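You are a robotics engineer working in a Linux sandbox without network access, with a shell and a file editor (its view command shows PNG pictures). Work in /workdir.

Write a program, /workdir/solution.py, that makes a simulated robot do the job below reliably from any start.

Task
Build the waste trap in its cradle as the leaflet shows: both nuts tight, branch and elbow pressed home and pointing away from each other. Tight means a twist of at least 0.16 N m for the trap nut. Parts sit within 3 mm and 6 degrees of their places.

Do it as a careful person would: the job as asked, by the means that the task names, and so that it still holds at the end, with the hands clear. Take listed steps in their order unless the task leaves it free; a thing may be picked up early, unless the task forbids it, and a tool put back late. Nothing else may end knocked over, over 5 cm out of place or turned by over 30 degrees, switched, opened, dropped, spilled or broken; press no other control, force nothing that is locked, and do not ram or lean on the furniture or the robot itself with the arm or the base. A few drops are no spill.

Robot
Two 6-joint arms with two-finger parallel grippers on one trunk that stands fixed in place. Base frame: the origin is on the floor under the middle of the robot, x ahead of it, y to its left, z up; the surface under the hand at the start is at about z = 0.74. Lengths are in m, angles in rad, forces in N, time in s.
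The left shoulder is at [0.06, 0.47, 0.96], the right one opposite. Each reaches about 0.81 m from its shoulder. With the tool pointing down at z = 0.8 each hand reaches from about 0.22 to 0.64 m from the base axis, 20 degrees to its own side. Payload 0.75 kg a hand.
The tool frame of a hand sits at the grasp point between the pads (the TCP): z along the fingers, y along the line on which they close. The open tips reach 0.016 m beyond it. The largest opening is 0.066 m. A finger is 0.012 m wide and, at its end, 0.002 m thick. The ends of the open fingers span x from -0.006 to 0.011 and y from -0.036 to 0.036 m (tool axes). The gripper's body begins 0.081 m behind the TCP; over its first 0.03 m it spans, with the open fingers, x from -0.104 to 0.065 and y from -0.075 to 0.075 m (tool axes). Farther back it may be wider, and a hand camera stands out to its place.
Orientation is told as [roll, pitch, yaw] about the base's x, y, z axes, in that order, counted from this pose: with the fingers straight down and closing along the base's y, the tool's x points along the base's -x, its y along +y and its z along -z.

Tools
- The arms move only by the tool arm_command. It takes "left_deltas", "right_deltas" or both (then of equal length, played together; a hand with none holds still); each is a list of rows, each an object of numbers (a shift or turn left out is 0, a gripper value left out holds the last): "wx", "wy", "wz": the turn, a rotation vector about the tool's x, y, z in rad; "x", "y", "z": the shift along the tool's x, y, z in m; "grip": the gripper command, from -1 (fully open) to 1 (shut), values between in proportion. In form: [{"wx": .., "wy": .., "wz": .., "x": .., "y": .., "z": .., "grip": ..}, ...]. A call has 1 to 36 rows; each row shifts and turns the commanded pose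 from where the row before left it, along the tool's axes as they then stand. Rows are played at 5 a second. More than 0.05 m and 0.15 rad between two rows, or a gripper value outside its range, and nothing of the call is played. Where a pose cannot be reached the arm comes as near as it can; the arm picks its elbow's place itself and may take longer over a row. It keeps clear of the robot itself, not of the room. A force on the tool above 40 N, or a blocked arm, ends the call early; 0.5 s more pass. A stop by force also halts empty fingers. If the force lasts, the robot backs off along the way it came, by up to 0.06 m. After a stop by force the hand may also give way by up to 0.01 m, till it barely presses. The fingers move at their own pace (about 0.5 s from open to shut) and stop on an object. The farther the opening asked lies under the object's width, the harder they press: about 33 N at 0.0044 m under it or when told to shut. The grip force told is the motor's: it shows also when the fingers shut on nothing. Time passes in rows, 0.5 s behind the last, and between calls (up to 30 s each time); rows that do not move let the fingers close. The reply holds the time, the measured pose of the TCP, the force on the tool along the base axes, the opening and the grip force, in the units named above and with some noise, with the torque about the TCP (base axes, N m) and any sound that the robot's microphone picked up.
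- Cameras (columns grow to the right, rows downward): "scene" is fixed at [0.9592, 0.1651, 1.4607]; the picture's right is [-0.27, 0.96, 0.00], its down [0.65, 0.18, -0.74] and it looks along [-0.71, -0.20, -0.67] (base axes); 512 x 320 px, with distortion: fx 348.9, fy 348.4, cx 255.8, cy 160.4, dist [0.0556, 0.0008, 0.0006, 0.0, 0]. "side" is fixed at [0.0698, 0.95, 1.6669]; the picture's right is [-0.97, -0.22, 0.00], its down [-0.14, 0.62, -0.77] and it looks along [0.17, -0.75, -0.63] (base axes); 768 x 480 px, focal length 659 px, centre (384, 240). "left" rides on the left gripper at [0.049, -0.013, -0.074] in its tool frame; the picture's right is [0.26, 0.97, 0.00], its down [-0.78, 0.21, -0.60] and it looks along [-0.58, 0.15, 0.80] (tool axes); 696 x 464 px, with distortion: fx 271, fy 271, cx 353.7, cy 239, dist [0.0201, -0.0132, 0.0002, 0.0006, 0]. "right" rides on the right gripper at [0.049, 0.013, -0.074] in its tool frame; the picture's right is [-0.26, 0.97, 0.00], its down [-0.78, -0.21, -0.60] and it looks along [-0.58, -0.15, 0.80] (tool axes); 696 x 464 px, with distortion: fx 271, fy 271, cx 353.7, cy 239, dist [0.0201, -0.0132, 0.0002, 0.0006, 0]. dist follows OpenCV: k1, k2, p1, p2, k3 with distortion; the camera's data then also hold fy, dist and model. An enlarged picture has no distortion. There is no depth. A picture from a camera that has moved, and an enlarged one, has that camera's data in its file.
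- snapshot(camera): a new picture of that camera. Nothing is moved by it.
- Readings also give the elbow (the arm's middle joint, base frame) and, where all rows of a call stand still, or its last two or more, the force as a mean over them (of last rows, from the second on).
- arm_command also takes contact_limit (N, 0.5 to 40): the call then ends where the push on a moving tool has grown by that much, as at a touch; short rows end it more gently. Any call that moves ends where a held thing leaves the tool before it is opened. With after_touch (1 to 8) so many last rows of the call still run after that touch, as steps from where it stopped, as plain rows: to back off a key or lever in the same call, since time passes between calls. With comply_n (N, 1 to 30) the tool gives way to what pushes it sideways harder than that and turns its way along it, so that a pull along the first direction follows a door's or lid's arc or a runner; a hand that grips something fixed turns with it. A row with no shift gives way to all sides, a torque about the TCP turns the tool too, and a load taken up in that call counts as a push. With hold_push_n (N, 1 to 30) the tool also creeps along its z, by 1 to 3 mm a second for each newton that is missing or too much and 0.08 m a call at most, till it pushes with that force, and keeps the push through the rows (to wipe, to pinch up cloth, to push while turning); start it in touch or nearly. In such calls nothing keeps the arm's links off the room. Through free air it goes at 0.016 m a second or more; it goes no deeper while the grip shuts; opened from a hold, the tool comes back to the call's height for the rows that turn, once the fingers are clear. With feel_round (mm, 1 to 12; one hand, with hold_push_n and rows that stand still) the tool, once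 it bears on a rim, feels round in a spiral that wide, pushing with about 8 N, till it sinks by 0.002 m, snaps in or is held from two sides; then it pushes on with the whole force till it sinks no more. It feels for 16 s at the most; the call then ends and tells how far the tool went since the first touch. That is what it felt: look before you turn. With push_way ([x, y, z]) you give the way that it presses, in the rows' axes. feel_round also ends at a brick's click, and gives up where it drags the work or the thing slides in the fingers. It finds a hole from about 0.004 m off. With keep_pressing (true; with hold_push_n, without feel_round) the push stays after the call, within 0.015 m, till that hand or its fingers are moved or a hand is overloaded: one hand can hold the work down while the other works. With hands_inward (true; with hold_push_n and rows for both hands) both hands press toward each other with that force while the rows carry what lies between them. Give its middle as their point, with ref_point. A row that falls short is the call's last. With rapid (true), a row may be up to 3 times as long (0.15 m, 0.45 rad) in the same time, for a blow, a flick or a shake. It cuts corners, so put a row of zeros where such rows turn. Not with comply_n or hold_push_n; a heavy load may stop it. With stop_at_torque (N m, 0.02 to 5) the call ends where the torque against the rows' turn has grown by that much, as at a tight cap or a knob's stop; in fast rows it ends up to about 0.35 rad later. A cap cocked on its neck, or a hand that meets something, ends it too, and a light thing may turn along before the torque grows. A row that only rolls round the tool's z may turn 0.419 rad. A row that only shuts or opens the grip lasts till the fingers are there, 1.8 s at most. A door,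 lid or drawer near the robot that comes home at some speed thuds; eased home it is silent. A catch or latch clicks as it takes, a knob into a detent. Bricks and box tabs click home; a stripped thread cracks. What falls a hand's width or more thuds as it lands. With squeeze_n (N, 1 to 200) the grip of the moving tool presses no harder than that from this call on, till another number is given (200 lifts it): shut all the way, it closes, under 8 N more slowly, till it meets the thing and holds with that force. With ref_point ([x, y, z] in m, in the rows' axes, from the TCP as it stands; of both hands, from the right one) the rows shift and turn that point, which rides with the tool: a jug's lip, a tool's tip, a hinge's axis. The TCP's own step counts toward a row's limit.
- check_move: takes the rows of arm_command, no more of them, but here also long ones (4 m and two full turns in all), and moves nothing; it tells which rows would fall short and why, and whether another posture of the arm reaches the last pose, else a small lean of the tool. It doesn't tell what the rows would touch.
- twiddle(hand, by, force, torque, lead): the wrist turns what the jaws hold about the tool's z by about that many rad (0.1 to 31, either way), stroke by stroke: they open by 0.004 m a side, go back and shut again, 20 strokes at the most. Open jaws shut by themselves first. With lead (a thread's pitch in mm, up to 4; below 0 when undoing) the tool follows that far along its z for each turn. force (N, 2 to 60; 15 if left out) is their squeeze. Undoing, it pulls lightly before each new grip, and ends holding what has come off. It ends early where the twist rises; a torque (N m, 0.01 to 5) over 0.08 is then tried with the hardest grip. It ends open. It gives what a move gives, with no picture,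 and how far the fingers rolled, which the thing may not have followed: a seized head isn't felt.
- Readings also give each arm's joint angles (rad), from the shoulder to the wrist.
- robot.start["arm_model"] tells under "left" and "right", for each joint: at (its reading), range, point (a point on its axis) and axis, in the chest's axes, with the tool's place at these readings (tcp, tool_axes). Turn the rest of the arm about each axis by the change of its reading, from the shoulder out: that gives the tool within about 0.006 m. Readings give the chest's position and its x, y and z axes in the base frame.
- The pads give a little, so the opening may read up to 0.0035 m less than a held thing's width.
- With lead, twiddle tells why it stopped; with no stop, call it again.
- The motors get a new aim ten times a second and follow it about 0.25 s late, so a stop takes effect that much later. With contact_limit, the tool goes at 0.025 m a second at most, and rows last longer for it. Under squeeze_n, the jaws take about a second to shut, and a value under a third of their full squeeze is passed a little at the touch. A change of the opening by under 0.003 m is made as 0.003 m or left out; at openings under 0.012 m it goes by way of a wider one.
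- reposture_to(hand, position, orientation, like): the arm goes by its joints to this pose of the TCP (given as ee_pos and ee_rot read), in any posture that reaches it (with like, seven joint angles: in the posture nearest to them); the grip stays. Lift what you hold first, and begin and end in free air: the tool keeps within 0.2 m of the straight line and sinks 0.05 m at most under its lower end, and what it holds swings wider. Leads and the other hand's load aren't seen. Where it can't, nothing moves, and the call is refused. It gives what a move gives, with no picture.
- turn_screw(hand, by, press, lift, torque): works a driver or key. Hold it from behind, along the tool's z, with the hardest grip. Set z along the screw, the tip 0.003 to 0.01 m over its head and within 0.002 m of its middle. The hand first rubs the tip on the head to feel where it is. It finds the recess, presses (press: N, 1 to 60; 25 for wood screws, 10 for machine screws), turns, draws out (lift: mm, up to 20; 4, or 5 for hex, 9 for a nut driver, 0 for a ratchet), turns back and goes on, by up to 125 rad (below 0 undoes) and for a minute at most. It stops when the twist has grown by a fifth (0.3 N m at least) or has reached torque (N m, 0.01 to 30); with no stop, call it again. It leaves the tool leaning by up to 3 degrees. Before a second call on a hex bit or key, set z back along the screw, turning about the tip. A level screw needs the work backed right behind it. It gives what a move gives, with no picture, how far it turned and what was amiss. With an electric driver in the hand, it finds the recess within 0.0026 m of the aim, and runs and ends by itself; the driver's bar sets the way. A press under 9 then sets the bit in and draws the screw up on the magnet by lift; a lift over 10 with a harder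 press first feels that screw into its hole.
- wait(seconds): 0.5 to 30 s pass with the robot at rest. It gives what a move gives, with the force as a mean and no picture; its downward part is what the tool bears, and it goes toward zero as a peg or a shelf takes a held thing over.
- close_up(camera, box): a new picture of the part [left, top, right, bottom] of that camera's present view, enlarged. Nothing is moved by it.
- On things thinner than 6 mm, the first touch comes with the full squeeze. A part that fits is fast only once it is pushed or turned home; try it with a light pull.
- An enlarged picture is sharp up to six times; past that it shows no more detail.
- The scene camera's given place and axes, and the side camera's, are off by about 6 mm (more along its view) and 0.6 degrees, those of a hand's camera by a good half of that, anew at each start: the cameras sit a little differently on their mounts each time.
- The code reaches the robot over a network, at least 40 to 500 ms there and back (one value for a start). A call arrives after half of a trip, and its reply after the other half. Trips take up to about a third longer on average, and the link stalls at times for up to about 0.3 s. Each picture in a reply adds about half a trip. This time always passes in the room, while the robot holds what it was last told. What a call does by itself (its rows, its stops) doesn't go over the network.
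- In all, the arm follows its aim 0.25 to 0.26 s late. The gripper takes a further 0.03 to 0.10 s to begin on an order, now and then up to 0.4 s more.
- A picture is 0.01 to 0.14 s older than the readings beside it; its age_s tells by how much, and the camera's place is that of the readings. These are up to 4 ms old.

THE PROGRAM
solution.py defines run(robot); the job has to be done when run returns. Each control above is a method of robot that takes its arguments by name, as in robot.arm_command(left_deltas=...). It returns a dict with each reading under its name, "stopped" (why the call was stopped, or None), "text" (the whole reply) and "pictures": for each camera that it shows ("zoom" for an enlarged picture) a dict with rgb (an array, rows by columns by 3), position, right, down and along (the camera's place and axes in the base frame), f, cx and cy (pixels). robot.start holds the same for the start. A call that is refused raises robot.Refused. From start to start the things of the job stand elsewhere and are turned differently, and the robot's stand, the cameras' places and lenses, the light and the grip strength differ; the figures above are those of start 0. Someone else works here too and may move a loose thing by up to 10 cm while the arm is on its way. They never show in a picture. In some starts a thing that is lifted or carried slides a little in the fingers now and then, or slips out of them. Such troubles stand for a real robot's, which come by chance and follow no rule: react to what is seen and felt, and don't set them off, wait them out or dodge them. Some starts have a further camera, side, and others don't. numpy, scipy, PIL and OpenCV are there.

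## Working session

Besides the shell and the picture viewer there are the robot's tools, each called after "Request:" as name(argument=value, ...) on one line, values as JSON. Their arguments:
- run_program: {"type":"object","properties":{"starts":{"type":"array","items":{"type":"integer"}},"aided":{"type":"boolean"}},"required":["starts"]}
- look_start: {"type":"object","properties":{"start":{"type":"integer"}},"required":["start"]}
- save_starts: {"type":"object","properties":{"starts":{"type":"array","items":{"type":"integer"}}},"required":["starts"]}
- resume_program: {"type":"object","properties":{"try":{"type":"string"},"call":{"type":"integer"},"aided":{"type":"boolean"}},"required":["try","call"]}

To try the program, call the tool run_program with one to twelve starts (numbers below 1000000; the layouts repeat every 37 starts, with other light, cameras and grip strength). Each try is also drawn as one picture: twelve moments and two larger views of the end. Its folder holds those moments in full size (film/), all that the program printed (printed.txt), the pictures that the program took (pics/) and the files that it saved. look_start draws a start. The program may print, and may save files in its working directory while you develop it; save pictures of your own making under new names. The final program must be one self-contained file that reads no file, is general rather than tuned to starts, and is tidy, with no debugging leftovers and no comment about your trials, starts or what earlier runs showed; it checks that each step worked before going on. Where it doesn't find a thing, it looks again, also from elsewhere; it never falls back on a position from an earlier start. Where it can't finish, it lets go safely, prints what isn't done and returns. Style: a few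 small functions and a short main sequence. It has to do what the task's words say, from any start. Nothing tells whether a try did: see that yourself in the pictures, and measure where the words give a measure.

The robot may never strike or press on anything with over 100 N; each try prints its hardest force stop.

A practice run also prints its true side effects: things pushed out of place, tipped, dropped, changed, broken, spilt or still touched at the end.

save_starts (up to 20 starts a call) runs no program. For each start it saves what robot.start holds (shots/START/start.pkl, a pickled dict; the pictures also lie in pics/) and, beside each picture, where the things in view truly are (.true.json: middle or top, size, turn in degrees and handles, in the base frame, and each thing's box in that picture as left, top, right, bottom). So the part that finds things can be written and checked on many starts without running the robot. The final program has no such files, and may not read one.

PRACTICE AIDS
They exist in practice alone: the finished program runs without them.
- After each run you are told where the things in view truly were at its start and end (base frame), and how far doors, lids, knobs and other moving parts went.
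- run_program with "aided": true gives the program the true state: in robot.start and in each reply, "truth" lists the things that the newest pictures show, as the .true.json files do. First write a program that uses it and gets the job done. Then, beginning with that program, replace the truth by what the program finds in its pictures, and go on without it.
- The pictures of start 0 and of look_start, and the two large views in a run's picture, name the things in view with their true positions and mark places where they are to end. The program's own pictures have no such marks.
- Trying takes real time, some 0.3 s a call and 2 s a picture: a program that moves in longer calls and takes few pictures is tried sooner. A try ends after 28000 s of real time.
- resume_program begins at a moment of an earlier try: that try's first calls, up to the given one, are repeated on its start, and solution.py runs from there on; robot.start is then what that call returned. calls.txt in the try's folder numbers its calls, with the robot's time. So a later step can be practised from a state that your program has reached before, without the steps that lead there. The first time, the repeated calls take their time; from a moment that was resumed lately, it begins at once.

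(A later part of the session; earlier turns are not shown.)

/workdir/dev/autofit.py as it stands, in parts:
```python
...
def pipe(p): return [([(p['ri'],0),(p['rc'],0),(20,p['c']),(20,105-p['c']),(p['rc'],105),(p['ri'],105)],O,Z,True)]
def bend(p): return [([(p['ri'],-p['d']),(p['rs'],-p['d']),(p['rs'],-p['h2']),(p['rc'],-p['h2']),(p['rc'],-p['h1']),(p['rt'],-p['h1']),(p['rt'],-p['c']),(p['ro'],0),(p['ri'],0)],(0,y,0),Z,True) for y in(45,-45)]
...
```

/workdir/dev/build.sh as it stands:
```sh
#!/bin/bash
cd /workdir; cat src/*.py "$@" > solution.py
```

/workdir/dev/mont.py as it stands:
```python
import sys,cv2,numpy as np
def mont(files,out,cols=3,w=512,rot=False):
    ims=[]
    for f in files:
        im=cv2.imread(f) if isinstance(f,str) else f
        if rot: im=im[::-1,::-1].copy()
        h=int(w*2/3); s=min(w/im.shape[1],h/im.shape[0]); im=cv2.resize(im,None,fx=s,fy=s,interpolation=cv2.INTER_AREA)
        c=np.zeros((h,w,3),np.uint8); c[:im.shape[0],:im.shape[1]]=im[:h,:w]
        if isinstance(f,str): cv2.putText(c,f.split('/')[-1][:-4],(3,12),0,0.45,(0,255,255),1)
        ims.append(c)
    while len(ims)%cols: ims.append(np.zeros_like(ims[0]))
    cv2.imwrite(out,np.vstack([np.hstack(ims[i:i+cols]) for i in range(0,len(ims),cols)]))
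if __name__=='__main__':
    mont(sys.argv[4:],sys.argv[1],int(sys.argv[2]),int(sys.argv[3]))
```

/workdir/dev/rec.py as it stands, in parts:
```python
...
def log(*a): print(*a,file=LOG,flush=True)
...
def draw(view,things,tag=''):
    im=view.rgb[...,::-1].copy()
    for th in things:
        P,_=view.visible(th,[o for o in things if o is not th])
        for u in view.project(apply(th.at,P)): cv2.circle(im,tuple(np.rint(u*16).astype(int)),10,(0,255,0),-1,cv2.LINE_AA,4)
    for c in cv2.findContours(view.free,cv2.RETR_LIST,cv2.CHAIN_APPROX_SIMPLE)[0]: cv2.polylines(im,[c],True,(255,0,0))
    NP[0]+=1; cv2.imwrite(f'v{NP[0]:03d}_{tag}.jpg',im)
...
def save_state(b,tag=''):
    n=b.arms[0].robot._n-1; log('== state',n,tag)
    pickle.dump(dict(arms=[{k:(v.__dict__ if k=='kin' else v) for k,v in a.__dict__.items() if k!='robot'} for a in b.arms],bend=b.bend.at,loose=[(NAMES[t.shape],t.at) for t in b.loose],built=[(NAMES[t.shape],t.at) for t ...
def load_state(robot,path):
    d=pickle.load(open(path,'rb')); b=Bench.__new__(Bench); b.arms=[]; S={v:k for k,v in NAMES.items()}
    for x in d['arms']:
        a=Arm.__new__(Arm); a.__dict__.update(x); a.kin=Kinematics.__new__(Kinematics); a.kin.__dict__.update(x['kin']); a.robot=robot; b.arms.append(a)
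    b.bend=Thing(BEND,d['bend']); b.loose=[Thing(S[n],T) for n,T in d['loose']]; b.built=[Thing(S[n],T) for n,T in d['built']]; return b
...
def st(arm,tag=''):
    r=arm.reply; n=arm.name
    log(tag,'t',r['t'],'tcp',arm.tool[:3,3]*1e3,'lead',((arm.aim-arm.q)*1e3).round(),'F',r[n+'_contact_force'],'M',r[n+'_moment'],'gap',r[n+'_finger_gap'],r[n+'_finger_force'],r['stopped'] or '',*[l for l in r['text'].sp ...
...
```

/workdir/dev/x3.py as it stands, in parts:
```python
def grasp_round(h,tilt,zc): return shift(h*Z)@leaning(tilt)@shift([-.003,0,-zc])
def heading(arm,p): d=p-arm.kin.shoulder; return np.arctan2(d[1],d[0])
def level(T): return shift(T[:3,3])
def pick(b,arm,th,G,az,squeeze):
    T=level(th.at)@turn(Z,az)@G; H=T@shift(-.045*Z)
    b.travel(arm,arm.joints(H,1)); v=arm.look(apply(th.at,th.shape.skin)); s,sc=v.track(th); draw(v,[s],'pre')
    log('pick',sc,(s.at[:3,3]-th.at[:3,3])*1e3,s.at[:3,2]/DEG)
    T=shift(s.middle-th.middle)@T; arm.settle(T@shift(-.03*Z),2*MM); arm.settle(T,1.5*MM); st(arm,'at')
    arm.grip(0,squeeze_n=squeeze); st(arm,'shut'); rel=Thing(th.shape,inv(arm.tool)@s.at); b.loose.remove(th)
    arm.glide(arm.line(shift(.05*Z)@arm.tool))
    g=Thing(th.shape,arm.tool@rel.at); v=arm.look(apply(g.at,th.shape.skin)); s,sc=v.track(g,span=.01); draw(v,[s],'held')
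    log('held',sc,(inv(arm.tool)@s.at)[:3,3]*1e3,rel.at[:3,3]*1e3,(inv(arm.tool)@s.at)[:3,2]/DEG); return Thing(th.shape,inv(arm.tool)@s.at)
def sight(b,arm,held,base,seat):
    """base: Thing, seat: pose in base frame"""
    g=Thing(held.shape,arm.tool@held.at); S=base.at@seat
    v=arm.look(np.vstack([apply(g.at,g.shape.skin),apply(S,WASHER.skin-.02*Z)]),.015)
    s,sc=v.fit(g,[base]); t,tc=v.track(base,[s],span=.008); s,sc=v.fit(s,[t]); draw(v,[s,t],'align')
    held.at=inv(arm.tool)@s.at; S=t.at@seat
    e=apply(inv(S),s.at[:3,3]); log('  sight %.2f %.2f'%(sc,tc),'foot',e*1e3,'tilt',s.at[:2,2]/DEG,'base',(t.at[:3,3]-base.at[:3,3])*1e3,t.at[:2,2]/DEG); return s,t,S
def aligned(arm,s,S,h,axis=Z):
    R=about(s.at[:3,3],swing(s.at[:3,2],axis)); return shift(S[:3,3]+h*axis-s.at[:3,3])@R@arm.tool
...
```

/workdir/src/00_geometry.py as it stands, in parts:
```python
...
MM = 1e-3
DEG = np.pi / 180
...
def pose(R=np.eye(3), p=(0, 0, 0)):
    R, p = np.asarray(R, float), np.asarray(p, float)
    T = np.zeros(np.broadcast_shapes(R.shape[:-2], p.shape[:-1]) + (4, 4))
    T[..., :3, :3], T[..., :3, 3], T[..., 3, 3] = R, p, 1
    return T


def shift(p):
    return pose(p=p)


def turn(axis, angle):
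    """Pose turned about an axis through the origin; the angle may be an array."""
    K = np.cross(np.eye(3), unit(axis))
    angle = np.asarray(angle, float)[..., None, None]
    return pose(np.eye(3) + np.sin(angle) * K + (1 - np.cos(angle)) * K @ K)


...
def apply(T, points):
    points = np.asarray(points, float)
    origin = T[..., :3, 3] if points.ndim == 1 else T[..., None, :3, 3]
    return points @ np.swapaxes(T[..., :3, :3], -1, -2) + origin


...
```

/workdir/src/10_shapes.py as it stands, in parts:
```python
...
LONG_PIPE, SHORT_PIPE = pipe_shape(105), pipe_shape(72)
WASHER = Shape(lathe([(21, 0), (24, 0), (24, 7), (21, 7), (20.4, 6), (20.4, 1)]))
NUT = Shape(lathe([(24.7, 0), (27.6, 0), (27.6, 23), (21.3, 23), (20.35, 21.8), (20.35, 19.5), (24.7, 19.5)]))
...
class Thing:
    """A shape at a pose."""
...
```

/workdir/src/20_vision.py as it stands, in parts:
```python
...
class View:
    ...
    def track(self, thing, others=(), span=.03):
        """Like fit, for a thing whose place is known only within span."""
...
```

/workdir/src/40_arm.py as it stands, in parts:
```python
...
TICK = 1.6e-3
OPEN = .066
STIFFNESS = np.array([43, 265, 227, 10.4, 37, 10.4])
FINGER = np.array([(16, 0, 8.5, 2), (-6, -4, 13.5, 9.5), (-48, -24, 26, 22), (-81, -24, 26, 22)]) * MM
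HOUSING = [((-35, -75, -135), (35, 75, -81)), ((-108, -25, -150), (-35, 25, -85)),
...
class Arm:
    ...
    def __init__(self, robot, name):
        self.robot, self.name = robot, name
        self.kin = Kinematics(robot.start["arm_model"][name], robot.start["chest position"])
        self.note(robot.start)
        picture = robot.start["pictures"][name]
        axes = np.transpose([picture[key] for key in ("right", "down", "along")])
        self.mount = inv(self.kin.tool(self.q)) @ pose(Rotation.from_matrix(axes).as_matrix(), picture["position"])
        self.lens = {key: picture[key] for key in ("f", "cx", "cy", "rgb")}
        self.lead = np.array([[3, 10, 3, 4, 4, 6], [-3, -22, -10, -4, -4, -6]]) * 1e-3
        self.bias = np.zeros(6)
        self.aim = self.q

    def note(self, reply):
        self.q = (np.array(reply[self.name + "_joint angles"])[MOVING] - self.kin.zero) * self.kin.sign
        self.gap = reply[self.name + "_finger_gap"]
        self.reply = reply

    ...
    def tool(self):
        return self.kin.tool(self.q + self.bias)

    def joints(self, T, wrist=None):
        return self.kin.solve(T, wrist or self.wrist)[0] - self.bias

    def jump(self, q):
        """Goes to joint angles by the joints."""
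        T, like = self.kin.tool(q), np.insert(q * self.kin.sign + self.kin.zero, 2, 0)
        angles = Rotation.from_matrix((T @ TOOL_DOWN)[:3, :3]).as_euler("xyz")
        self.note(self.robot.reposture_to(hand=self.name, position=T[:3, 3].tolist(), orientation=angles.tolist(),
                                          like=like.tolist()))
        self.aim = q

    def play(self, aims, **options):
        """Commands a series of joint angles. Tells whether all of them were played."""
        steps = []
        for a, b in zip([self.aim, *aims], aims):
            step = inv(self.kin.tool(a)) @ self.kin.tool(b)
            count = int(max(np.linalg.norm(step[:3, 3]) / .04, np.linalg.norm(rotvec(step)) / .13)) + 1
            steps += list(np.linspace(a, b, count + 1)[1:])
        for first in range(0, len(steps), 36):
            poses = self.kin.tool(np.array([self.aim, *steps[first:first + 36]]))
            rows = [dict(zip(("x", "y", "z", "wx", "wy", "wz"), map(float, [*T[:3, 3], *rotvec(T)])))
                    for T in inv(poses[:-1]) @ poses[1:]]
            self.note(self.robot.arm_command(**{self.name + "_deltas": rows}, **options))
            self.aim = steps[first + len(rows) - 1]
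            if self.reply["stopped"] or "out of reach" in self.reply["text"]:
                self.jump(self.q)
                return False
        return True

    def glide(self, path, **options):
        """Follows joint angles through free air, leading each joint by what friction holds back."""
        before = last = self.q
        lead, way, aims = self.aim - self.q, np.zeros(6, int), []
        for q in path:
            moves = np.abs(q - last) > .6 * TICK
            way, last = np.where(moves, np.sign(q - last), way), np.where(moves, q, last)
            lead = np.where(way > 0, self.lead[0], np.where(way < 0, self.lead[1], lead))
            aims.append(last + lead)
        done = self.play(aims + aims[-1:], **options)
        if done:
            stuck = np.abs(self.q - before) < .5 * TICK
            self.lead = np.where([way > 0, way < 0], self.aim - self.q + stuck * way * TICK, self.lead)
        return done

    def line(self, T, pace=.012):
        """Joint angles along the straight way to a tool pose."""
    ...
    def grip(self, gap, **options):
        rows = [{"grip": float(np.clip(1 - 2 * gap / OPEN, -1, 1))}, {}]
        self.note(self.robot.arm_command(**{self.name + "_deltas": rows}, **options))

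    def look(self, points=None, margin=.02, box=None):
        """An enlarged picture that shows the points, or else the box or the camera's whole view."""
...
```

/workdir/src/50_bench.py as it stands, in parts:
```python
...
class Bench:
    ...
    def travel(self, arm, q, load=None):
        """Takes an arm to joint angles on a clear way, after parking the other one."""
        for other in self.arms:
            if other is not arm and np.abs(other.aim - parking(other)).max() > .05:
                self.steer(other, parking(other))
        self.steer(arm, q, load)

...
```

View /workdir/pics/a.png

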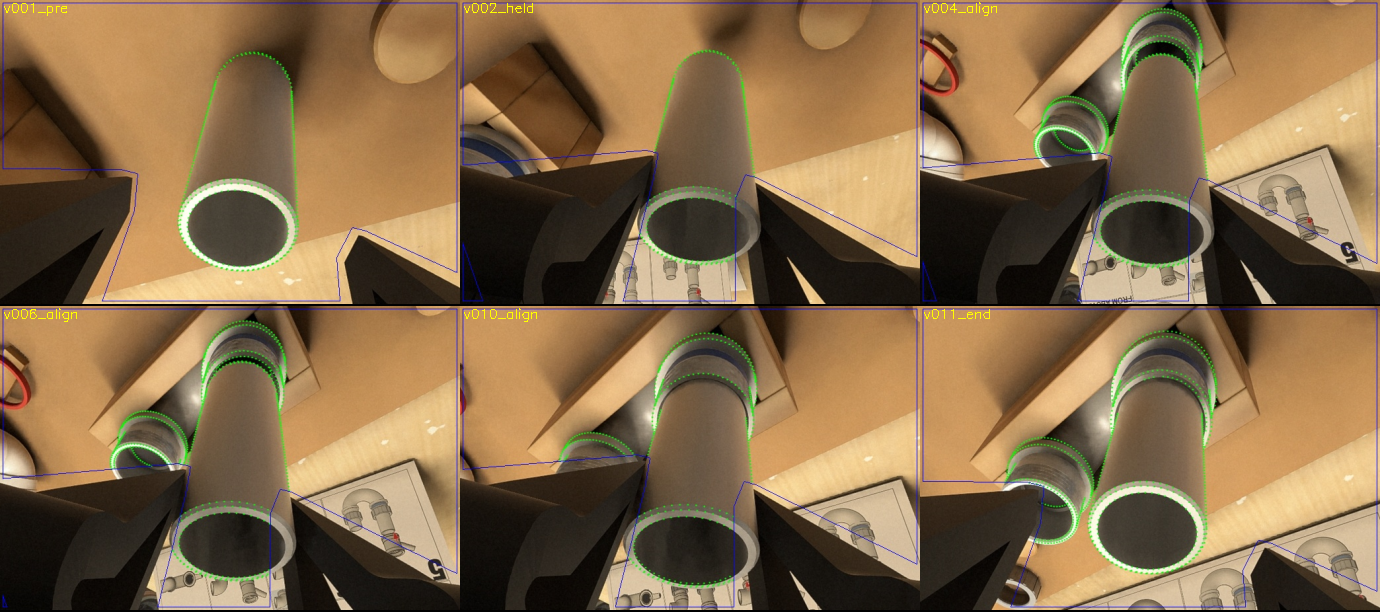

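```bash
cd /workdir && python3 - <<'E'
p='src/40_arm.py'; s=open(p).read()
s=s.replace('''            stuck = np.abs(self.q - before) < .5 * TICK
            self.lead = np.where([way > 0, way < 0], self.aim - self.q + stuck * way * TICK, self.lead)
''','''            lead, ways = self.aim - self.q, np.array([way > 0, way < 0])
            slid = (self.q - before) * way > 5 * TICK
            self.lead += .7 * (lead - self.lead) * (ways & (slid | ((lead - self.lead) * way > 0)))
''').replace("[[3, 10, 3, 4, 4, 6], [-3, -22, -10, -4, -4, -6]]","[[2, -5, 2, 2, 2, 2], [-2, -35, -9, -2, -2, -2]]")
s=s.replace('''                self.jump(self.q)
                return False''','''                log('STOP', self.reply['text'][:300])
                self.jump(self.q)
                return False''')
open(p,'w').write(s)
s=open('dev/x3.py').read(); open('dev/xlib.py','w').write(s[:s.index('@guard')])
E
cat > dev/x4.py <<'E'
@guard
def run(robot):
    b=load_state(robot,'/workdir/runs/016_start0/state69.pkl'); arm=b.arms[0]; pipe=b.built[0]; arm.lead=np.array([[2, -5, 2, 2, 2, 2], [-2, -35, -9, -2, -2, -2]])*1e-3
    th=[t for t in b.loose if t.shape is WASHER and t.at[1,3]>0][0]; G=grasp_round(.0035,10*DEG,.010)
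    held=pick(b,arm,th,G,-80*DEG,3); st(arm,'lifted')
    seat=shift(.105*Z); S=pipe.at@seat; T=shift(S[:3,3]+.025*Z)@turn(Z,heading(arm,S[:3,3]))@G
    b.travel(arm,arm.joints(T,1),held); st(arm,'over')
    for h in(.012,.005,.005):
        s,t,S=sight(b,arm,held,pipe,seat); T=aligned(arm,s,S,h); arm.glide(arm.line(T,.004)); st(arm,'hover')
    s,t,S=sight(b,arm,held,pipe,seat)
    for k in range(8):
        arm.glide(arm.line(shift((-.008 if k<2 else -.012)*Z)@pose(T[:3,:3],[*T[:2,3],arm.tool[2,3]]),.002)); st(arm,'down')
        if k in(0,1,7): s,t,S=sight(b,arm,held,pipe,seat)
    arm.grip(.06); st(arm,'open'); arm.glide(arm.line(shift(.03*Z)@arm.tool)); arm.grip(OPEN)
    v=arm.look(apply(s.at,WASHER.skin),.03); s,sc=v.track(s,[b.bend,pipe],.01); draw(v,[s,pipe,b.bend],'end'); log('end',sc,s.at[:3,3]*1e3,s.at[:3,2]/DEG); b.built.append(s)
    arm.glide(arm.line(shift(.07*Z)@arm.tool)); save_state(b)
    th=[t for t in b.loose if t.shape is NUT and t.at[1,3]>0][0]; G=grasp_round(.013,10*DEG,.007)
    held=pick(b,arm,th,G,-60*DEG,15)
    S=pipe.at@seat; T=shift(S[:3,3]+.02*Z)@turn(Z,heading(arm,S[:3,3]))@G
    b.travel(arm,arm.joints(T,1),held); st(arm,'over')
    for h in(.004,-.008,-.014):
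        s,t,S=sight(b,arm,held,pipe,seat); T=aligned(arm,s,S,h); arm.glide(arm.line(T,.004)); st(arm,'hover')
    s,t,S=sight(b,arm,held,pipe,seat)
    for k in range(8):
        arm.glide(arm.line(shift((-.008 if k<2 else -.012 if k<5 else -.008)*Z)@pose(T[:3,:3],[*T[:2,3],arm.tool[2,3]]),.002)); st(arm,'down')
        if k in(0,1,6,7): s,t,S=sight(b,arm,held,pipe,seat)
    b.built.append(s); save_state(b)
E
dev/build.sh dev/rec.py dev/xlib.py dev/x4.py
```

```text
(no output)
```

Request:
resume_program(try="016_start0", call=69)

```text
start 0: the program ran to its end; ended at 142 s after 42 calls; force stops 3, the hardest at 40 N; side effects: none; picture: runs/017_start0/film.png
truly, at the start (base frame, m): long pipe middle [0.421, 0.192, 0.81], turned -56.0 degrees; sealing washer middle [0.29, 0.15, 0.771], turned -90.0 degrees; short pipe middle [0.231, -0.214, 0.794], turned 109.0 degrees; sealing washer middle [0.29, -0.15, 0.771], turned -90.0 degrees; trap nut middle [0.261, 0.258, 0.769], turned 30.0 degrees; appliance branch middle [0.224, 0.03, 0.777], turned 43.0 degrees; trap nut middle [0.488, -0.234, 0.769], turned -174.0 degrees; outlet elbow middle [0.327, -0.232, 0.782], turned 158.0 degrees; trap bend middle [0.4, 0.0, 0.811], turned -90.0 degrees; waste trap board middle [0.36, 0.0, 0.782], turned -90.0 degrees; leaflet middle [0.686, -0.085, 0.873], turned -96.0 degrees
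truly, at the end (base frame, m): long pipe middle [0.397, 0.051, 0.885], turned -68.0 degrees; sealing washer middle [0.29, 0.076, 0.761], turned -136.0 degrees; short pipe middle [0.229, -0.209, 0.794], turned 109.0 degrees; sealing washer middle [0.287, -0.145, 0.771], turned -90.0 degrees; trap nut middle [0.256, 0.263, 0.769], turned 30.0 degrees; appliance branch middle [0.22, 0.035, 0.778], turned 43.0 degrees; trap nut middle [0.486, -0.228, 0.769], turned -174.0 degrees; outlet elbow middle [0.324, -0.227, 0.782], turned 158.0 degrees; waste trap board middle [0.357, 0.006, 0.782], turned -90.0 degrees; trap bend middle [0.397, 0.006, 0.811], turned -90.0 degrees
```

```bash
cd /workdir && d=$(ls -d runs/* | tail -1); echo $d; cat $d/log.txt
```

```text
runs/017_start0
pick 0.9214561972080071 [ 4.56 -0.47  0.9 ] [-0.04 -0.24 57.3 ]
at t 86.1 tcp [295.25 149.24 782.54] lead [ -4.  -6.  -5.  -7. -12.  10.] F [-5.6, 7.6, 5.3] M [0.27, 0.23, -0.02] gap 0.0661 0.1 
shut t 89.7 tcp [295.06 146.64 782.37] lead [  2.  -8.  -3. -11.  -4.  12.] F [-3.8, 5.7, 3.6] M [-0.11, -0.03, 0.0] gap 0.0266 2.8 
held 0.4269880144593181 [-5.09  3.09 34.1 ] [ 5.22 -0.05 12.75] [  3.9    9.72 -56.33]
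lifted t 91.5 tcp [293.81 148.13 831.2 ] lead [ -0. -35. -12.   9.   3. -13.] F [-0.6, -0.4, -8.4] M [-0.28, -0.2, 0.0] gap 0.0266 2.7 
over t 96.0 tcp [402.71  42.75 974.87] lead [  2. -11.   8.  -2. -10.   2.] F [1.5, -2.0, 4.3] M [0.19, 0.25, -0.02] gap 0.0266 2.9 
  sight 0.52 0.79 foot [ 8.   -6.13  5.68] tilt [ 9.92 26.05] base [0.01 0.2  0.17] [-0.13 -0.38]
hover t 101.2 tcp [391.45  35.28 979.22] lead [ -4. -16.  10.   5.  -1.  -3.] F [-3.0, 7.3, 1.0] M [-0.28, -0.14, -0.15] gap 0.0266 2.4 
  sight 0.56 0.77 foot [-0.81 -1.07 11.37] tilt [0.82 0.44] base [ 0.85 -0.37  1.93] [ 0.04 -0.14]
hover t 102.8 tcp [392.01  35.91 960.42] lead [ -4. -59.   6.   4. -12.  -7.] F [3.7, -7.1, -3.0] M [0.2, 0.25, 0.14] gap 0.0266 3.0 
  sight 0.70 0.64 foot [ 1.42  0.57 -6.25] tilt [ 4.29 11.65] base [ 1.08 -0.95 -2.6 ] [0.98 0.31]
hover t 106.2 tcp [379.73  47.47 950.92] lead [ -4.   5. -79.  20.  30.  26.] F [1.2, 0.3, -2.9] M [-0.28, -0.1, -0.2] gap 0.0238 5.4 
  sight 0.55 0.74 foot [-23.11   9.9   -0.4 ] tilt [7.72 9.71] base [ 1.8  -0.38  0.76] [-0.58 -0.38]
down t 109.9 tcp [383.51  35.63 943.67] lead [  -1.   39. -111.   14.   38.   37.] F [-2.7, 8.5, 0.5] M [-0.2, -0.24, -0.16] gap 0.0426 0.6 
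  sight 0.41 0.66 foot [-18.62   1.11  -6.47] tilt [-0.85  6.08] base [0.93 1.36 2.  ] [-0.83 -0.47]
STOP t: 111.7
left_ee_pos: [0.3824, 0.0366, 0.9382]
left_ee_rot: [0.714, 0.187, -0.857]
left_contact_force: [4.1, -10.0, 4.2]
left_moment: [0.13, 0.15, 0.04]
left_finger_gap: 0.0213
left_finger_force: 3.1
left_joint angles: [1.15, 1.115, 0.0, 0.295, -0.71, 2.025, -0.003]
left_elbow: [0.1808, 0.1999, 1.03
down t 112.5 tcp [384.92  36.58 934.28] lead [ 0. -2.  2. -2. -1. -6.] F [-1.1, 1.7, 6.8] M [-0.01, 0.1, -0.05] gap 0.0213 2.8 
  sight 0.11 0.74 foot [-19.72  -0.25 -17.38] tilt [ 1.53 -4.4 ] base [ 2.1  -0.92  1.18] [-1.17  0.23]
down t 115.7 tcp [384.56  34.23 928.56] lead [   6.   88. -182.   25.   70.   60.] F [-5.5, 10.8, 5.1] M [-0.18, -0.01, -0.2] gap 0.0196 3.1 
down t 117.9 tcp [384.09  37.36 926.86] lead [   6.  179. -330.   41.  128.  120.] F [4.9, -16.8, 18.3] M [0.4, 0.32, 0.17] gap 0.021 5.3 
down t 120.2 tcp [383.05  39.9  926.51] lead [   7.  297. -529.   66.  207.  195.] F [-7.0, 12.9, 17.3] M [-0.03, -0.17, -0.16] gap 0.0216 4.7 
STOP t: 121.8
left_ee_pos: [0.3808, 0.0429, 0.9269]
left_ee_rot: [0.705, 0.18, -0.881]
left_contact_force: [-5.4, 13.7, -3.9]
left_moment: [0.16, 0.05, 0.08]
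left_finger_gap: 0.0246
left_finger_force: 0.6
left_joint angles: [1.148, 0.976, 0.0, 0.604, -0.665, 1.873, 0.099]
left_elbow: [0.1751, 0.2131, 1.0
down t 123.2 tcp [381.94  42.2  923.95] lead [ 2.  0.  4. -2. -1. -8.] F [1.7, -5.9, 8.0] M [0.14, 0.38, 0.09] gap 0.0232 3.8 
STOP t: 125.5
left_ee_pos: [0.3821, 0.0415, 0.9247]
left_ee_rot: [0.707, 0.171, -0.871]
left_contact_force: [-7.9, 18.5, 0.6]
left_moment: [-0.36, 0.01, -0.26]
left_finger_gap: 0.0272
left_finger_force: 0.1
left_joint angles: [1.147, 0.988, 0.0, 0.585, -0.665, 1.874, 0.108]
left_elbow: [0.1759, 0.2119, 1
down t 126.2 tcp [384.07  41.08 919.98] lead [ 0. -7.  9. -2. -4. -7.] F [-9.4, 21.7, 2.4] M [-0.33, 0.02, -0.24] gap 0.0266 2.4 
STOP t: 128.2
left_ee_pos: [0.3821, 0.0395, 0.924]
left_ee_rot: [0.71, 0.157, -0.871]
left_contact_force: [-6.7, 20.5, -1.9]
left_moment: [-0.35, -0.03, -0.22]
left_finger_gap: 0.0297
left_finger_force: 0.1
left_joint angles: [1.15, 0.986, 0.0, 0.592, -0.668, 1.864, 0.12]
left_elbow: [0.175, 0.212, 1.076
down t 129.5 tcp [383.15  39.19 920.17] lead [ 2.  0. -1. -2.  2. -1.] F [-0.6, 0.6, 6.3] M [-0.01, 0.21, 0.04] gap 0.0269 2.2 
  sight 0.15 0.84 foot [-15.95   3.1  -34.99] tilt [-21.78  -6.73] base [ 0.61 -0.2   3.79] [-3.48  0.4 ]
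open t 131.1 tcp [381.12  38.   915.89] lead [ 5. -7. -1.  3.  3. -1.] F [-2.5, 4.4, 2.7] M [-0.12, 0.11, 0.01] gap 0.0599 0.0 
end 0.4850536747476114 [404.14  44.93 870.19] [-23.96  -6.04  51.7 ]
== state 38 
pick 0.8886623235056565 [-0.78  6.07  2.71] [-0.16 -0.25 57.3 ]
STOP t: 140.7
left_ee_pos: [0.2433, 0.2837, 0.788]
left_ee_rot: [0.0, -0.042, -1.251]
left_contact_force: [0.6, -2.0, 7.0]
left_moment: [0.23, 0.26, 0.04]
left_finger_gap: 0.0661
left_finger_force: 0.2
left_joint angles: [0.778, 0.152, 0.0, 2.468, 0.04, 0.487, -0.508]
left_elbow: [0.1341, 0.397, 1.2478]

Traceback (most recent call last):
  File "solution.py", line 719, in run
    try: f(robot)
         ~^^^^^^^
  File "solution.py", line 762, in run
    held=pick(b,arm,th,G,-60*DEG,15)
  File "solution.py", line 729, in pick
    T=shift(s.middle-th.middle)@T; arm.settle(T@shift(-.03*Z),2*MM); arm.settle(T,1.5*MM); st(arm,'at')
                                   ~~~~~~~~~~^^^^^^^^^^^^^^^^^^^^^^
  File "solution.py", line 502, in settle
    raise Trouble("the arm was stopped")
<run_path>.Trouble: the arm was stopped
```

```bash
cd /workdir
d=runs/017_start0; ls $d/*.jpg | xargs -n1 basename | tr '\n' ' '; python3 dev/mont.py pics/a.png 3 460 $d/v00[12345]*.jpg $d/v009*.jpg; cat src/40_arm.py | sed -n 30,125p
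```

```text
v001_pre.jpg v002_held.jpg v003_align.jpg v004_align.jpg v005_align.jpg v006_align.jpg v007_align.jpg v008_align.jpg v009_align.jpg v010_end.jpg v011_pre.jpg     """Moves an arm exactly in spite of its soft joints, and takes pictures with its camera."""

    def __init__(self, robot, name):
        self.robot, self.name = robot, name
        self.kin = Kinematics(robot.start["arm_model"][name], robot.start["chest position"])
        self.note(robot.start)
        picture = robot.start["pictures"][name]
        axes = np.transpose([picture[key] for key in ("right", "down", "along")])
        self.mount = inv(self.kin.tool(self.q)) @ pose(Rotation.from_matrix(axes).as_matrix(), picture["position"])
        self.lens = {key: picture[key] for key in ("f", "cx", "cy", "rgb")}
        self.lead = np.array([[2, -5, 2, 2, 2, 2], [-2, -35, -9, -2, -2, -2]]) * 1e-3
        self.bias = np.zeros(6)
        self.aim = self.q

    def note(self, reply):
        self.q = (np.array(reply[self.name + "_joint angles"])[MOVING] - self.kin.zero) * self.kin.sign
        self.gap = reply[self.name + "_finger_gap"]
        self.reply = reply

    @property
    def wrist(self):
        return 1 if self.q[4] >= 0 else -1

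    @property
    def tool(self):
        return self.kin.tool(self.q + self.bias)

    def joints(self, T, wrist=None):
        return self.kin.solve(T, wrist or self.wrist)[0] - self.bias

    def jump(self, q):
        """Goes to joint angles by the joints."""
        T, like = self.kin.tool(q), np.insert(q * self.kin.sign + self.kin.zero, 2, 0)
        angles = Rotation.from_matrix((T @ TOOL_DOWN)[:3, :3]).as_euler("xyz")
        self.note(self.robot.reposture_to(hand=self.name, position=T[:3, 3].tolist(), orientation=angles.tolist(),
                                          like=like.tolist()))
        self.aim = q

    def play(self, aims, **options):
        """Commands a series of joint angles. Tells whether all of them were played."""
        steps = []
        for a, b in zip([self.aim, *aims], aims):
            step = inv(self.kin.tool(a)) @ self.kin.tool(b)
            count = int(max(np.linalg.norm(step[:3, 3]) / .04, np.linalg.norm(rotvec(step)) / .13)) + 1
            steps += list(np.linspace(a, b, count + 1)[1:])
        for first in range(0, len(steps), 36):
            poses = self.kin.tool(np.array([self.aim, *steps[first:first + 36]]))
            rows = [dict(zip(("x", "y", "z", "wx", "wy", "wz"), map(float, [*T[:3, 3], *rotvec(T)])))
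                    for T in inv(poses[:-1]) @ poses[1:]]
            self.note(self.robot.arm_command(**{self.name + "_deltas": rows}, **options))
            self.aim = steps[first + len(rows) - 1]
            if self.reply["stopped"] or "out of reach" in self.reply["text"]:
                log('STOP', self.reply['text'][:300])
                self.jump(self.q)
                return False
        return True

    def glide(self, path, **options):
        """Follows joint angles through free air, leading each joint by what friction holds back."""
        before = last = self.q
        lead, way, aims = self.aim - self.q, np.zeros(6, int), []
        for q in path:
            moves = np.abs(q - last) > .6 * TICK
            way, last = np.where(moves, np.sign(q - last), way), np.where(moves, q, last)
            lead = np.where(way > 0, self.lead[0], np.where(way < 0, self.lead[1], lead))
            aims.append(last + lead)
        done = self.play(aims + aims[-1:], **options)
        if done:
            lead, ways = self.aim - self.q, np.array([way > 0, way < 0])
            slid = (self.q - before) * way > 5 * TICK
            self.lead += .7 * (lead - self.lead) * (ways & (slid | ((lead - self.lead) * way > 0)))
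        return done

    def line(self, T, pace=.012):
        """Joint angles along the straight way to a tool pose."""
        start = self.tool
        way, twist = T[:3, 3] - start[:3, 3], rotvec(T @ inv(start))
        count = int(max(np.linalg.norm(way), .15 * np.linalg.norm(twist)) / pace) + 1
        parts = np.arange(1, count + 1) / count
        turned = turn(twist, parts * np.linalg.norm(twist))[:, :3, :3] @ start[:3, :3]
        return self.joints(pose(turned, start[:3, 3] + parts[:, None] * way))

    def settle(self, T, within=.6 * MM, tries=6):
        """Brings the tool to a pose nearby."""
        for _ in range(tries):
            if not self.glide(self.line(T)):
                raise Trouble("the arm was stopped")
            miss = inv(T) @ self.tool
            if np.linalg.norm(miss[:3, 3]) + .06 * np.linalg.norm(rotvec(miss)) < within + .3 * MM:
                break

    def grip(self, gap, **options):
        rows = [{"grip": float(np.clip(1 - 2 * gap / OPEN, -1, 1))}, {}]
        self.note(self.robot.arm_command(**{self.name + "_deltas": rows}, **options))

    def look(self, points=None, margin=.02, box=None):
```

View /workdir/pics/a.png

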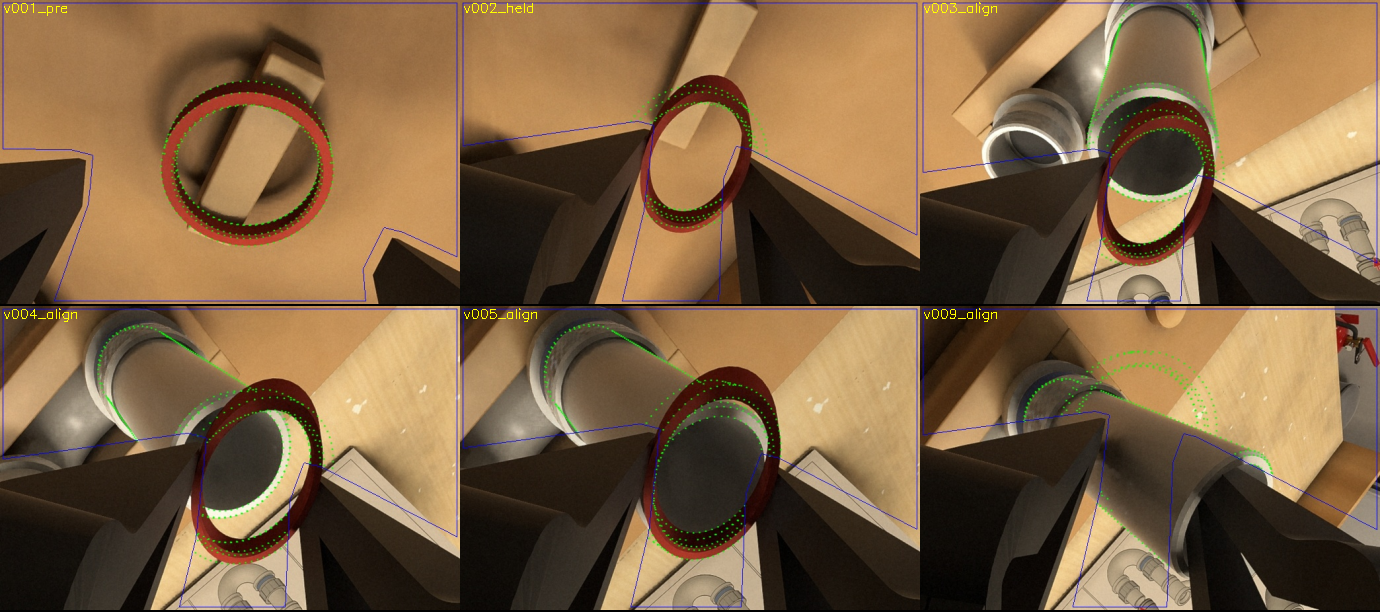

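```bash
cd /workdir && python3 - <<'E'
p='src/40_arm.py'; s=open(p).read()
s=s.replace('''    def glide(self, path, **options):
        """Follows joint angles through free air, leading each joint by what friction holds back."""''','''    def glide(self, path, free=True, **options):
        """Follows joint angles, leading each joint by what friction holds back. Free moves tell how much."""''')
s=s.replace('''        if done:
            lead, ways''','''        if done and free:
            lead, ways''')
s=s.replace('''((lead - self.lead) * way > 0)))
''','''((lead - self.lead) * way > 0)))
            self.lead = np.clip(self.lead, LEAD - LEAD_SPREAD, LEAD + LEAD_SPREAD)
''')
s=s.replace("        self.lead = np.array([[2, -5, 2, 2, 2, 2], [-2, -35, -9, -2, -2, -2]]) * 1e-3\n        self.bias = np.zeros(6)\n","        self.lead, self.bias = LEAD.copy(), np.zeros(6)\n")
s=s.replace("FINGER = ","LEAD = np.array([[2, -4, 3, 2, 2, 3], [-2, -40, -9, -2, -6, -3]]) * 1e-3\nLEAD_SPREAD = np.array([3, 18, 6, 4, 5, 6]) * 1e-3\nFINGER = ",1)
s=s.replace("log('STOP', self.reply['text'][:300])","log('STOP', self.reply['stopped'], [l for l in self.reply['text'].split('\\n') if not l.startswith(('left_', 'right_', 'chest', 't:'))])")
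open(p,'w').write(s)
p='dev/xlib.py'; s=open(p).read()
s=s.replace("def pick(b,arm,th,G,az,squeeze):","def pick(b,arm,th,G,az,squeeze,gap=0):").replace("arm.grip(0,squeeze_n=squeeze)","arm.grip(gap,squeeze_n=squeeze)")
s+='''def down(arm,T,d,pace=.002): arm.glide(arm.line(shift(-d*Z)@pose(T[:3,:3],[*T[:2,3],arm.tool[2,3]]),pace),free=False); st(arm,'down')
'''
open(p,'w').write(s)
E
cat > dev/x4.py <<'E'
@guard
def run(robot):
    b=load_state(robot,'/workdir/runs/016_start0/state69.pkl'); arm=b.arms[0]; pipe=b.built[0]; arm.lead=LEAD.copy()
    for g in(47,66,46.5,66,46,55,47.5,55,48,66): arm.grip(g*MM); log(g,arm.gap)
    th=[t for t in b.loose if t.shape is WASHER and t.at[1,3]>0][0]; G=grasp_round(.0035,10*DEG,.010)
    held=pick(b,arm,th,G,-80*DEG,200,.0468); st(arm,'lifted')
    seat=shift(.105*Z); S=pipe.at@seat; T=shift(S[:3,3]+.025*Z)@turn(Z,heading(arm,S[:3,3]))@G
    b.travel(arm,arm.joints(T,1),held); st(arm,'over')
    for h in(.012,.005,.004):
        s,t,S=sight(b,arm,held,pipe,seat); T=shift(S[:3,3]+h*Z-s.at[:3,3])@arm.tool; arm.glide(arm.line(T,.004)); st(arm,'hover')
    s,t,S=sight(b,arm,held,pipe,seat)
    for k in range(2):
        down(arm,T,.006); s,t,S=sight(b,arm,held,pipe,seat)
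    arm.grip(.056); st(arm,'open'); arm.note(robot.wait(seconds=1))
    v=arm.look(apply(pipe.at,LONG_PIPE.skin),.03); s,sc=v.track(Thing(WASHER,b.bend.at@shift(.045*Y)),[b.bend,pipe],.01); draw(v,[s,pipe,b.bend],'end'); log('end',sc,s.at[:3,3]*1e3,s.at[:3,2]/DEG); b.built.append(s)
    arm.glide(arm.line(shift(.03*Z)@arm.tool)); arm.grip(OPEN); save_state(b)
    th=[t for t in b.loose if t.shape is NUT and t.at[1,3]>0][0]; G=grasp_round(.013,10*DEG,.007)
    held=pick(b,arm,th,G,-60*DEG,15)
    S=pipe.at@seat; T=shift(S[:3,3]+.02*Z)@turn(Z,heading(arm,S[:3,3]))@G
    b.travel(arm,arm.joints(T,1),held); st(arm,'over')
    for h in(.004,-.008,-.014):
        s,t,S=sight(b,arm,held,pipe,seat); T=aligned(arm,s,S,h); arm.glide(arm.line(T,.004)); st(arm,'hover')
    s,t,S=sight(b,arm,held,pipe,seat)
    for k in range(8):
        down(arm,T,.008 if k<2 else .012 if k<5 else .008)
        if k in(0,1,6,7): s,t,S=sight(b,arm,held,pipe,seat)
    b.built.append(s); save_state(b)
E
dev/build.sh dev/rec.py dev/xlib.py dev/x4.py
```

```text
(no output)
```

Request:
resume_program(try="016_start0", call=69)

```text
start 0: the program ran to its end; ended at 159 s after 68 calls; force stops 0; side effects: trap nut0 is still touched; picture: runs/018_start0/film.png
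truly, at the start (base frame, m): long pipe middle [0.421, 0.192, 0.81], turned -56.0 degrees; sealing washer middle [0.29, 0.15, 0.771], turned -90.0 degrees; short pipe middle [0.231, -0.214, 0.794], turned 109.0 degrees; sealing washer middle [0.29, -0.15, 0.771], turned -90.0 degrees; trap nut middle [0.261, 0.258, 0.769], turned 30.0 degrees; appliance branch middle [0.224, 0.03, 0.777], turned 43.0 degrees; trap nut middle [0.488, -0.234, 0.769], turned -174.0 degrees; outlet elbow middle [0.327, -0.232, 0.782], turned 158.0 degrees; trap bend middle [0.4, 0.0, 0.811], turned -90.0 degrees; waste trap board middle [0.36, 0.0, 0.782], turned -90.0 degrees; leaflet middle [0.686, -0.085, 0.873], turned -96.0 degrees
truly, at the end (base frame, m): long pipe middle [0.399, 0.045, 0.885], turned -66.0 degrees; sealing washer middle [0.398, 0.046, 0.935], turned -67.0 degrees; short pipe middle [0.231, -0.214, 0.794], turned 109.0 degrees; sealing washer middle [0.29, -0.15, 0.771], turned -90.0 degrees; trap nut middle [0.4, 0.044, 0.936], turned 37.0 degrees; appliance branch middle [0.224, 0.03, 0.777], turned 43.0 degrees; trap nut middle [0.488, -0.234, 0.769], turned -174.0 degrees; outlet elbow middle [0.327, -0.232, 0.782], turned 158.0 degrees; trap bend middle [0.4, 0.0, 0.811], turned -90.0 degrees; waste trap board middle [0.36, 0.0, 0.782], turned -90.0 degrees; leaflet middle [0.686, -0.085, 0.873], turned -96.0 degrees
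```

```bash
cd /workdir && d=$(ls -d runs/* | tail -1); echo $d; cat $d/log.txt;  python3 dev/mont.py pics/a.png 4 350 $d/v00[2-9]*.jpg $d/v01[2589]*.jpg
```

```text
runs/018_start0
47 0.047
66 0.0661
46.5 0.047
66 0.0661
46 0.0459
55 0.0549
47.5 0.0479
55 0.0549
48 0.0479
66 0.0661
pick 0.9146991430103448 [ 4.69 -0.1   1.18] [-0.11 -0.3  57.29]
at t 97.4 tcp [294.66 150.12 783.92] lead [ -3.   1. -14.  -7.  -3.   6.] F [-4.7, 6.7, 4.3] M [0.31, 0.22, -0.06] gap 0.0661 0.1 
shut t 99.8 tcp [294.83 148.02 784.49] lead [ -1.  -0. -10.  -3.  -2.   3.] F [-6.2, 6.9, 2.5] M [-0.18, -0.19, -0.03] gap 0.047 0.1 
held 0.9233633590344624 [ 3.76  0.61 18.75] [ 4.57  0.17 14.73] [-10.    -0.66 -56.41]
lifted t 101.5 tcp [295.3  146.28 836.12] lead [  1. -37. -11.   2.   5.  -4.] F [-0.3, 0.0, -9.3] M [-0.3, -0.2, 0.02] gap 0.047 0.2 
over t 105.8 tcp [403.47  42.94 973.17] lead [ -0. -18.  15.  -0. -16.  -0.] F [3.8, -4.0, 4.9] M [0.21, 0.26, 0.02] gap 0.047 0.3 
  sight 0.93 0.79 foot [ 0.6  -0.25 14.32] tilt [ 0.28 -1.37] base [0.62 0.75 0.02] [-0.1  -0.39]
hover t 107.2 tcp [402.83  44.35 968.16] lead [ -0. -41.  -1.  -2.  -4.  -0.] F [1.3, -1.7, -3.1] M [-0.29, -0.14, -0.01] gap 0.047 0.4 
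  sight 0.93 0.81 foot [-0.34  1.28 10.63] tilt [ 0.46 -1.71] base [-0.07  1.32 -1.3 ] [ 0.25 -0.72]
hover t 108.7 tcp [402.25  43.33 959.39] lead [ -2.   3. -16.  -2.  11.  -1.] F [1.8, -2.2, 5.5] M [0.34, 0.13, -0.01] gap 0.047 0.5 
  sight 0.93 0.86 foot [-0.78  0.68  0.51] tilt [ 0.53 -1.68] base [0.45 0.07 0.17] [-0.08 -0.36]
hover t 110.1 tcp [402.04  43.59 957.8 ] lead [ -2.   0. -25.  -2.  12.  -1.] F [-11.2, 16.7, -5.2] M [-0.24, -0.25, -0.06] gap 0.047 0.2 
  sight 0.91 0.88 foot [-0.98  0.44 -1.25] tilt [-1.47  0.74] base [ 0.3   0.65 -0.1 ] [ 0.08 -0.51]
down t 112.1 tcp [402.43  42.48 950.88] lead [-2. -4.  4. -0. -9. -1.] F [1.2, -1.2, 6.0] M [0.33, 0.21, -0.04] gap 0.047 1.0 
  sight 0.68 0.86 foot [-1.23 -0.02 -6.57] tilt [5.4  9.24] base [-0.    0.   -0.06] [ 0.01 -0.43]
down t 114.0 tcp [403.08  42.28 946.24] lead [ -2. -43.   6.   2. -10.  -1.] F [12.3, -15.6, 2.9] M [0.26, 0.21, 0.01] gap 0.047 0.5 
  sight 0.64 0.86 foot [-1.55 -0.58 -8.11] tilt [ 8.85 11.38] base [ 0.08  0.51 -0.81] [ 0.05 -0.48]
open t 115.7 tcp [403.28  42.04 945.4 ] lead [ -2. -43.   3.   2.  -5.  -1.] F [11.7, -14.3, 2.2] M [0.23, 0.26, 0.02] gap 0.056 0.0 
end 0.7005904954849677 [405.01  44.21 855.94] [-2.87 -7.57 56.72]
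== state 37 
pick 0.8668191344796706 [3.76 0.85 3.02] [-0.18 -0.18 57.3 ]
at t 128.5 tcp [266.51 257.08 781.76] lead [  3.  -2.  -1. -10.  -2.   8.] F [0.5, -0.7, 6.1] M [0.13, 0.19, 0.0] gap 0.0661 0.0 
shut t 130.2 tcp [266.26 256.89 781.52] lead [ 1. -3. -1.  4. -2. -8.] F [-2.3, 1.4, 2.6] M [-0.19, -0.31, 0.07] gap 0.0549 12.6 
held 0.8668157187841206 [ 5.58  0.31 20.31] [ 5.98 -0.32 19.76] [ -9.96   0.13 -56.42]
over t 135.7 tcp [403.32  45.49 972.55] lead [ -2.  -4. -17.  -2.   5.  -1.] F [-11.6, 15.9, -5.3] M [-0.31, -0.16, -0.06] gap 0.0549 12.6 
  sight 0.86 0.69 foot [-1.16  3.66 12.33] tilt [ 0.58 -0.63] base [ 0.08  1.06 -0.52] [ 0.17 -0.83]
hover t 137.4 tcp [402.95  42.2  962.  ] lead [ -3.  -8.   4.  -2. -10.   3.] F [1.3, -0.5, 5.3] M [0.26, 0.24, 0.03] gap 0.0549 11.8 
  sight 0.82 0.75 foot [-1.8   0.73  2.54] tilt [ 0.66 -0.49] base [-0.68  0.78 -1.21] [ 0.86 -1.  ]
hover t 139.1 tcp [405.07  40.45 954.16] lead [ -3. -31.  12.  -0. -12.  -1.] F [8.6, -10.5, 6.7] M [0.27, 0.32, 0.05] gap 0.0549 12.9 
  sight 0.45 0.66 foot [ 1.43 -2.42 -9.78] tilt [1.02 4.79] base [ 1.26  0.09 -0.1 ] [-0.09 -0.73]
hover t 141.0 tcp [402.82  39.34 952.7 ] lead [-3. -4. -6.  3.  2. -4.] F [-11.2, 16.0, -0.9] M [-0.34, -0.03, -0.07] gap 0.0549 12.5 
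  sight 0.48 0.71 foot [  0.73  -1.17 -10.19] tilt [-0.64  0.41] base [-0.02  0.23 -0.96] [ 0.08 -1.1 ]
down t 143.1 tcp [404.03  39.92 946.99] lead [ 4. -3. 12. -2. -8. -6.] F [0.7, -2.8, 12.0] M [-0.06, 0.06, -0.1] gap 0.0549 12.9 
  sight 0.41 0.68 foot [  1.4    0.54 -15.86] tilt [ 2.17 -4.15] base [ 0.41 -0.21 -1.02] [ 0.57 -0.91]
down t 145.2 tcp [404.42  39.97 945.18] lead [  4.   2.  17.  -2. -14.  -2.] F [6.0, -9.6, 16.3] M [0.32, 0.31, -0.01] gap 0.0549 12.9 
  sight 0.45 0.74 foot [  1.51   0.67 -16.99] tilt [ 4.67 -6.89] base [ 0.93 -0.2  -0.02] [-0.04 -0.53]
down t 147.8 tcp [405.36  39.73 939.07] lead [ 2.  5. 10.  0. -3. -4.] F [-2.1, 0.7, 10.0] M [0.02, 0.01, -0.03] gap 0.0549 12.6 
down t 150.4 tcp [405.9   40.15 933.85] lead [ 2.  8.  7. -3. -0. -0.] F [0.0, -1.8, 11.7] M [-0.05, 0.0, 0.05] gap 0.0546 15.8 
down t 152.6 tcp [405.55  40.79 926.89] lead [ 1.  7.  5. -1. -1. -2.] F [-1.6, 1.5, 8.9] M [0.15, 0.08, 0.07] gap 0.0518 13.1 
down t 154.8 tcp [404.61  42.06 924.71] lead [-4.  7.  8. -1. -0. -4.] F [-5.6, 9.4, 7.5] M [-0.33, -0.12, -0.03] gap 0.0515 15.7 
down t 156.6 tcp [406.45  40.81 923.97] lead [-4.  6. 13. -5. -9. -2.] F [2.5, -2.5, 12.7] M [0.26, 0.35, 0.03] gap 0.0512 15.6 
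  sight 0.40 0.52 foot [  8.89  -5.28 -37.44] tilt [-2.3  14.39] base [-0.84  1.23  0.17] [ 0.85 -0.63]
down t 158.7 tcp [406.76  40.33 922.6 ] lead [-4.  7. 10. -5.  0. -2.] F [3.9, -3.7, 12.9] M [0.33, 0.2, 0.08] gap 0.051 15.2 
  sight 0.49 0.51 foot [ 12.47  -7.37 -40.  ] tilt [-7.8  17.09] base [-0.85  0.35  0.63] [ 0.82 -0.13]
== state 68 
```

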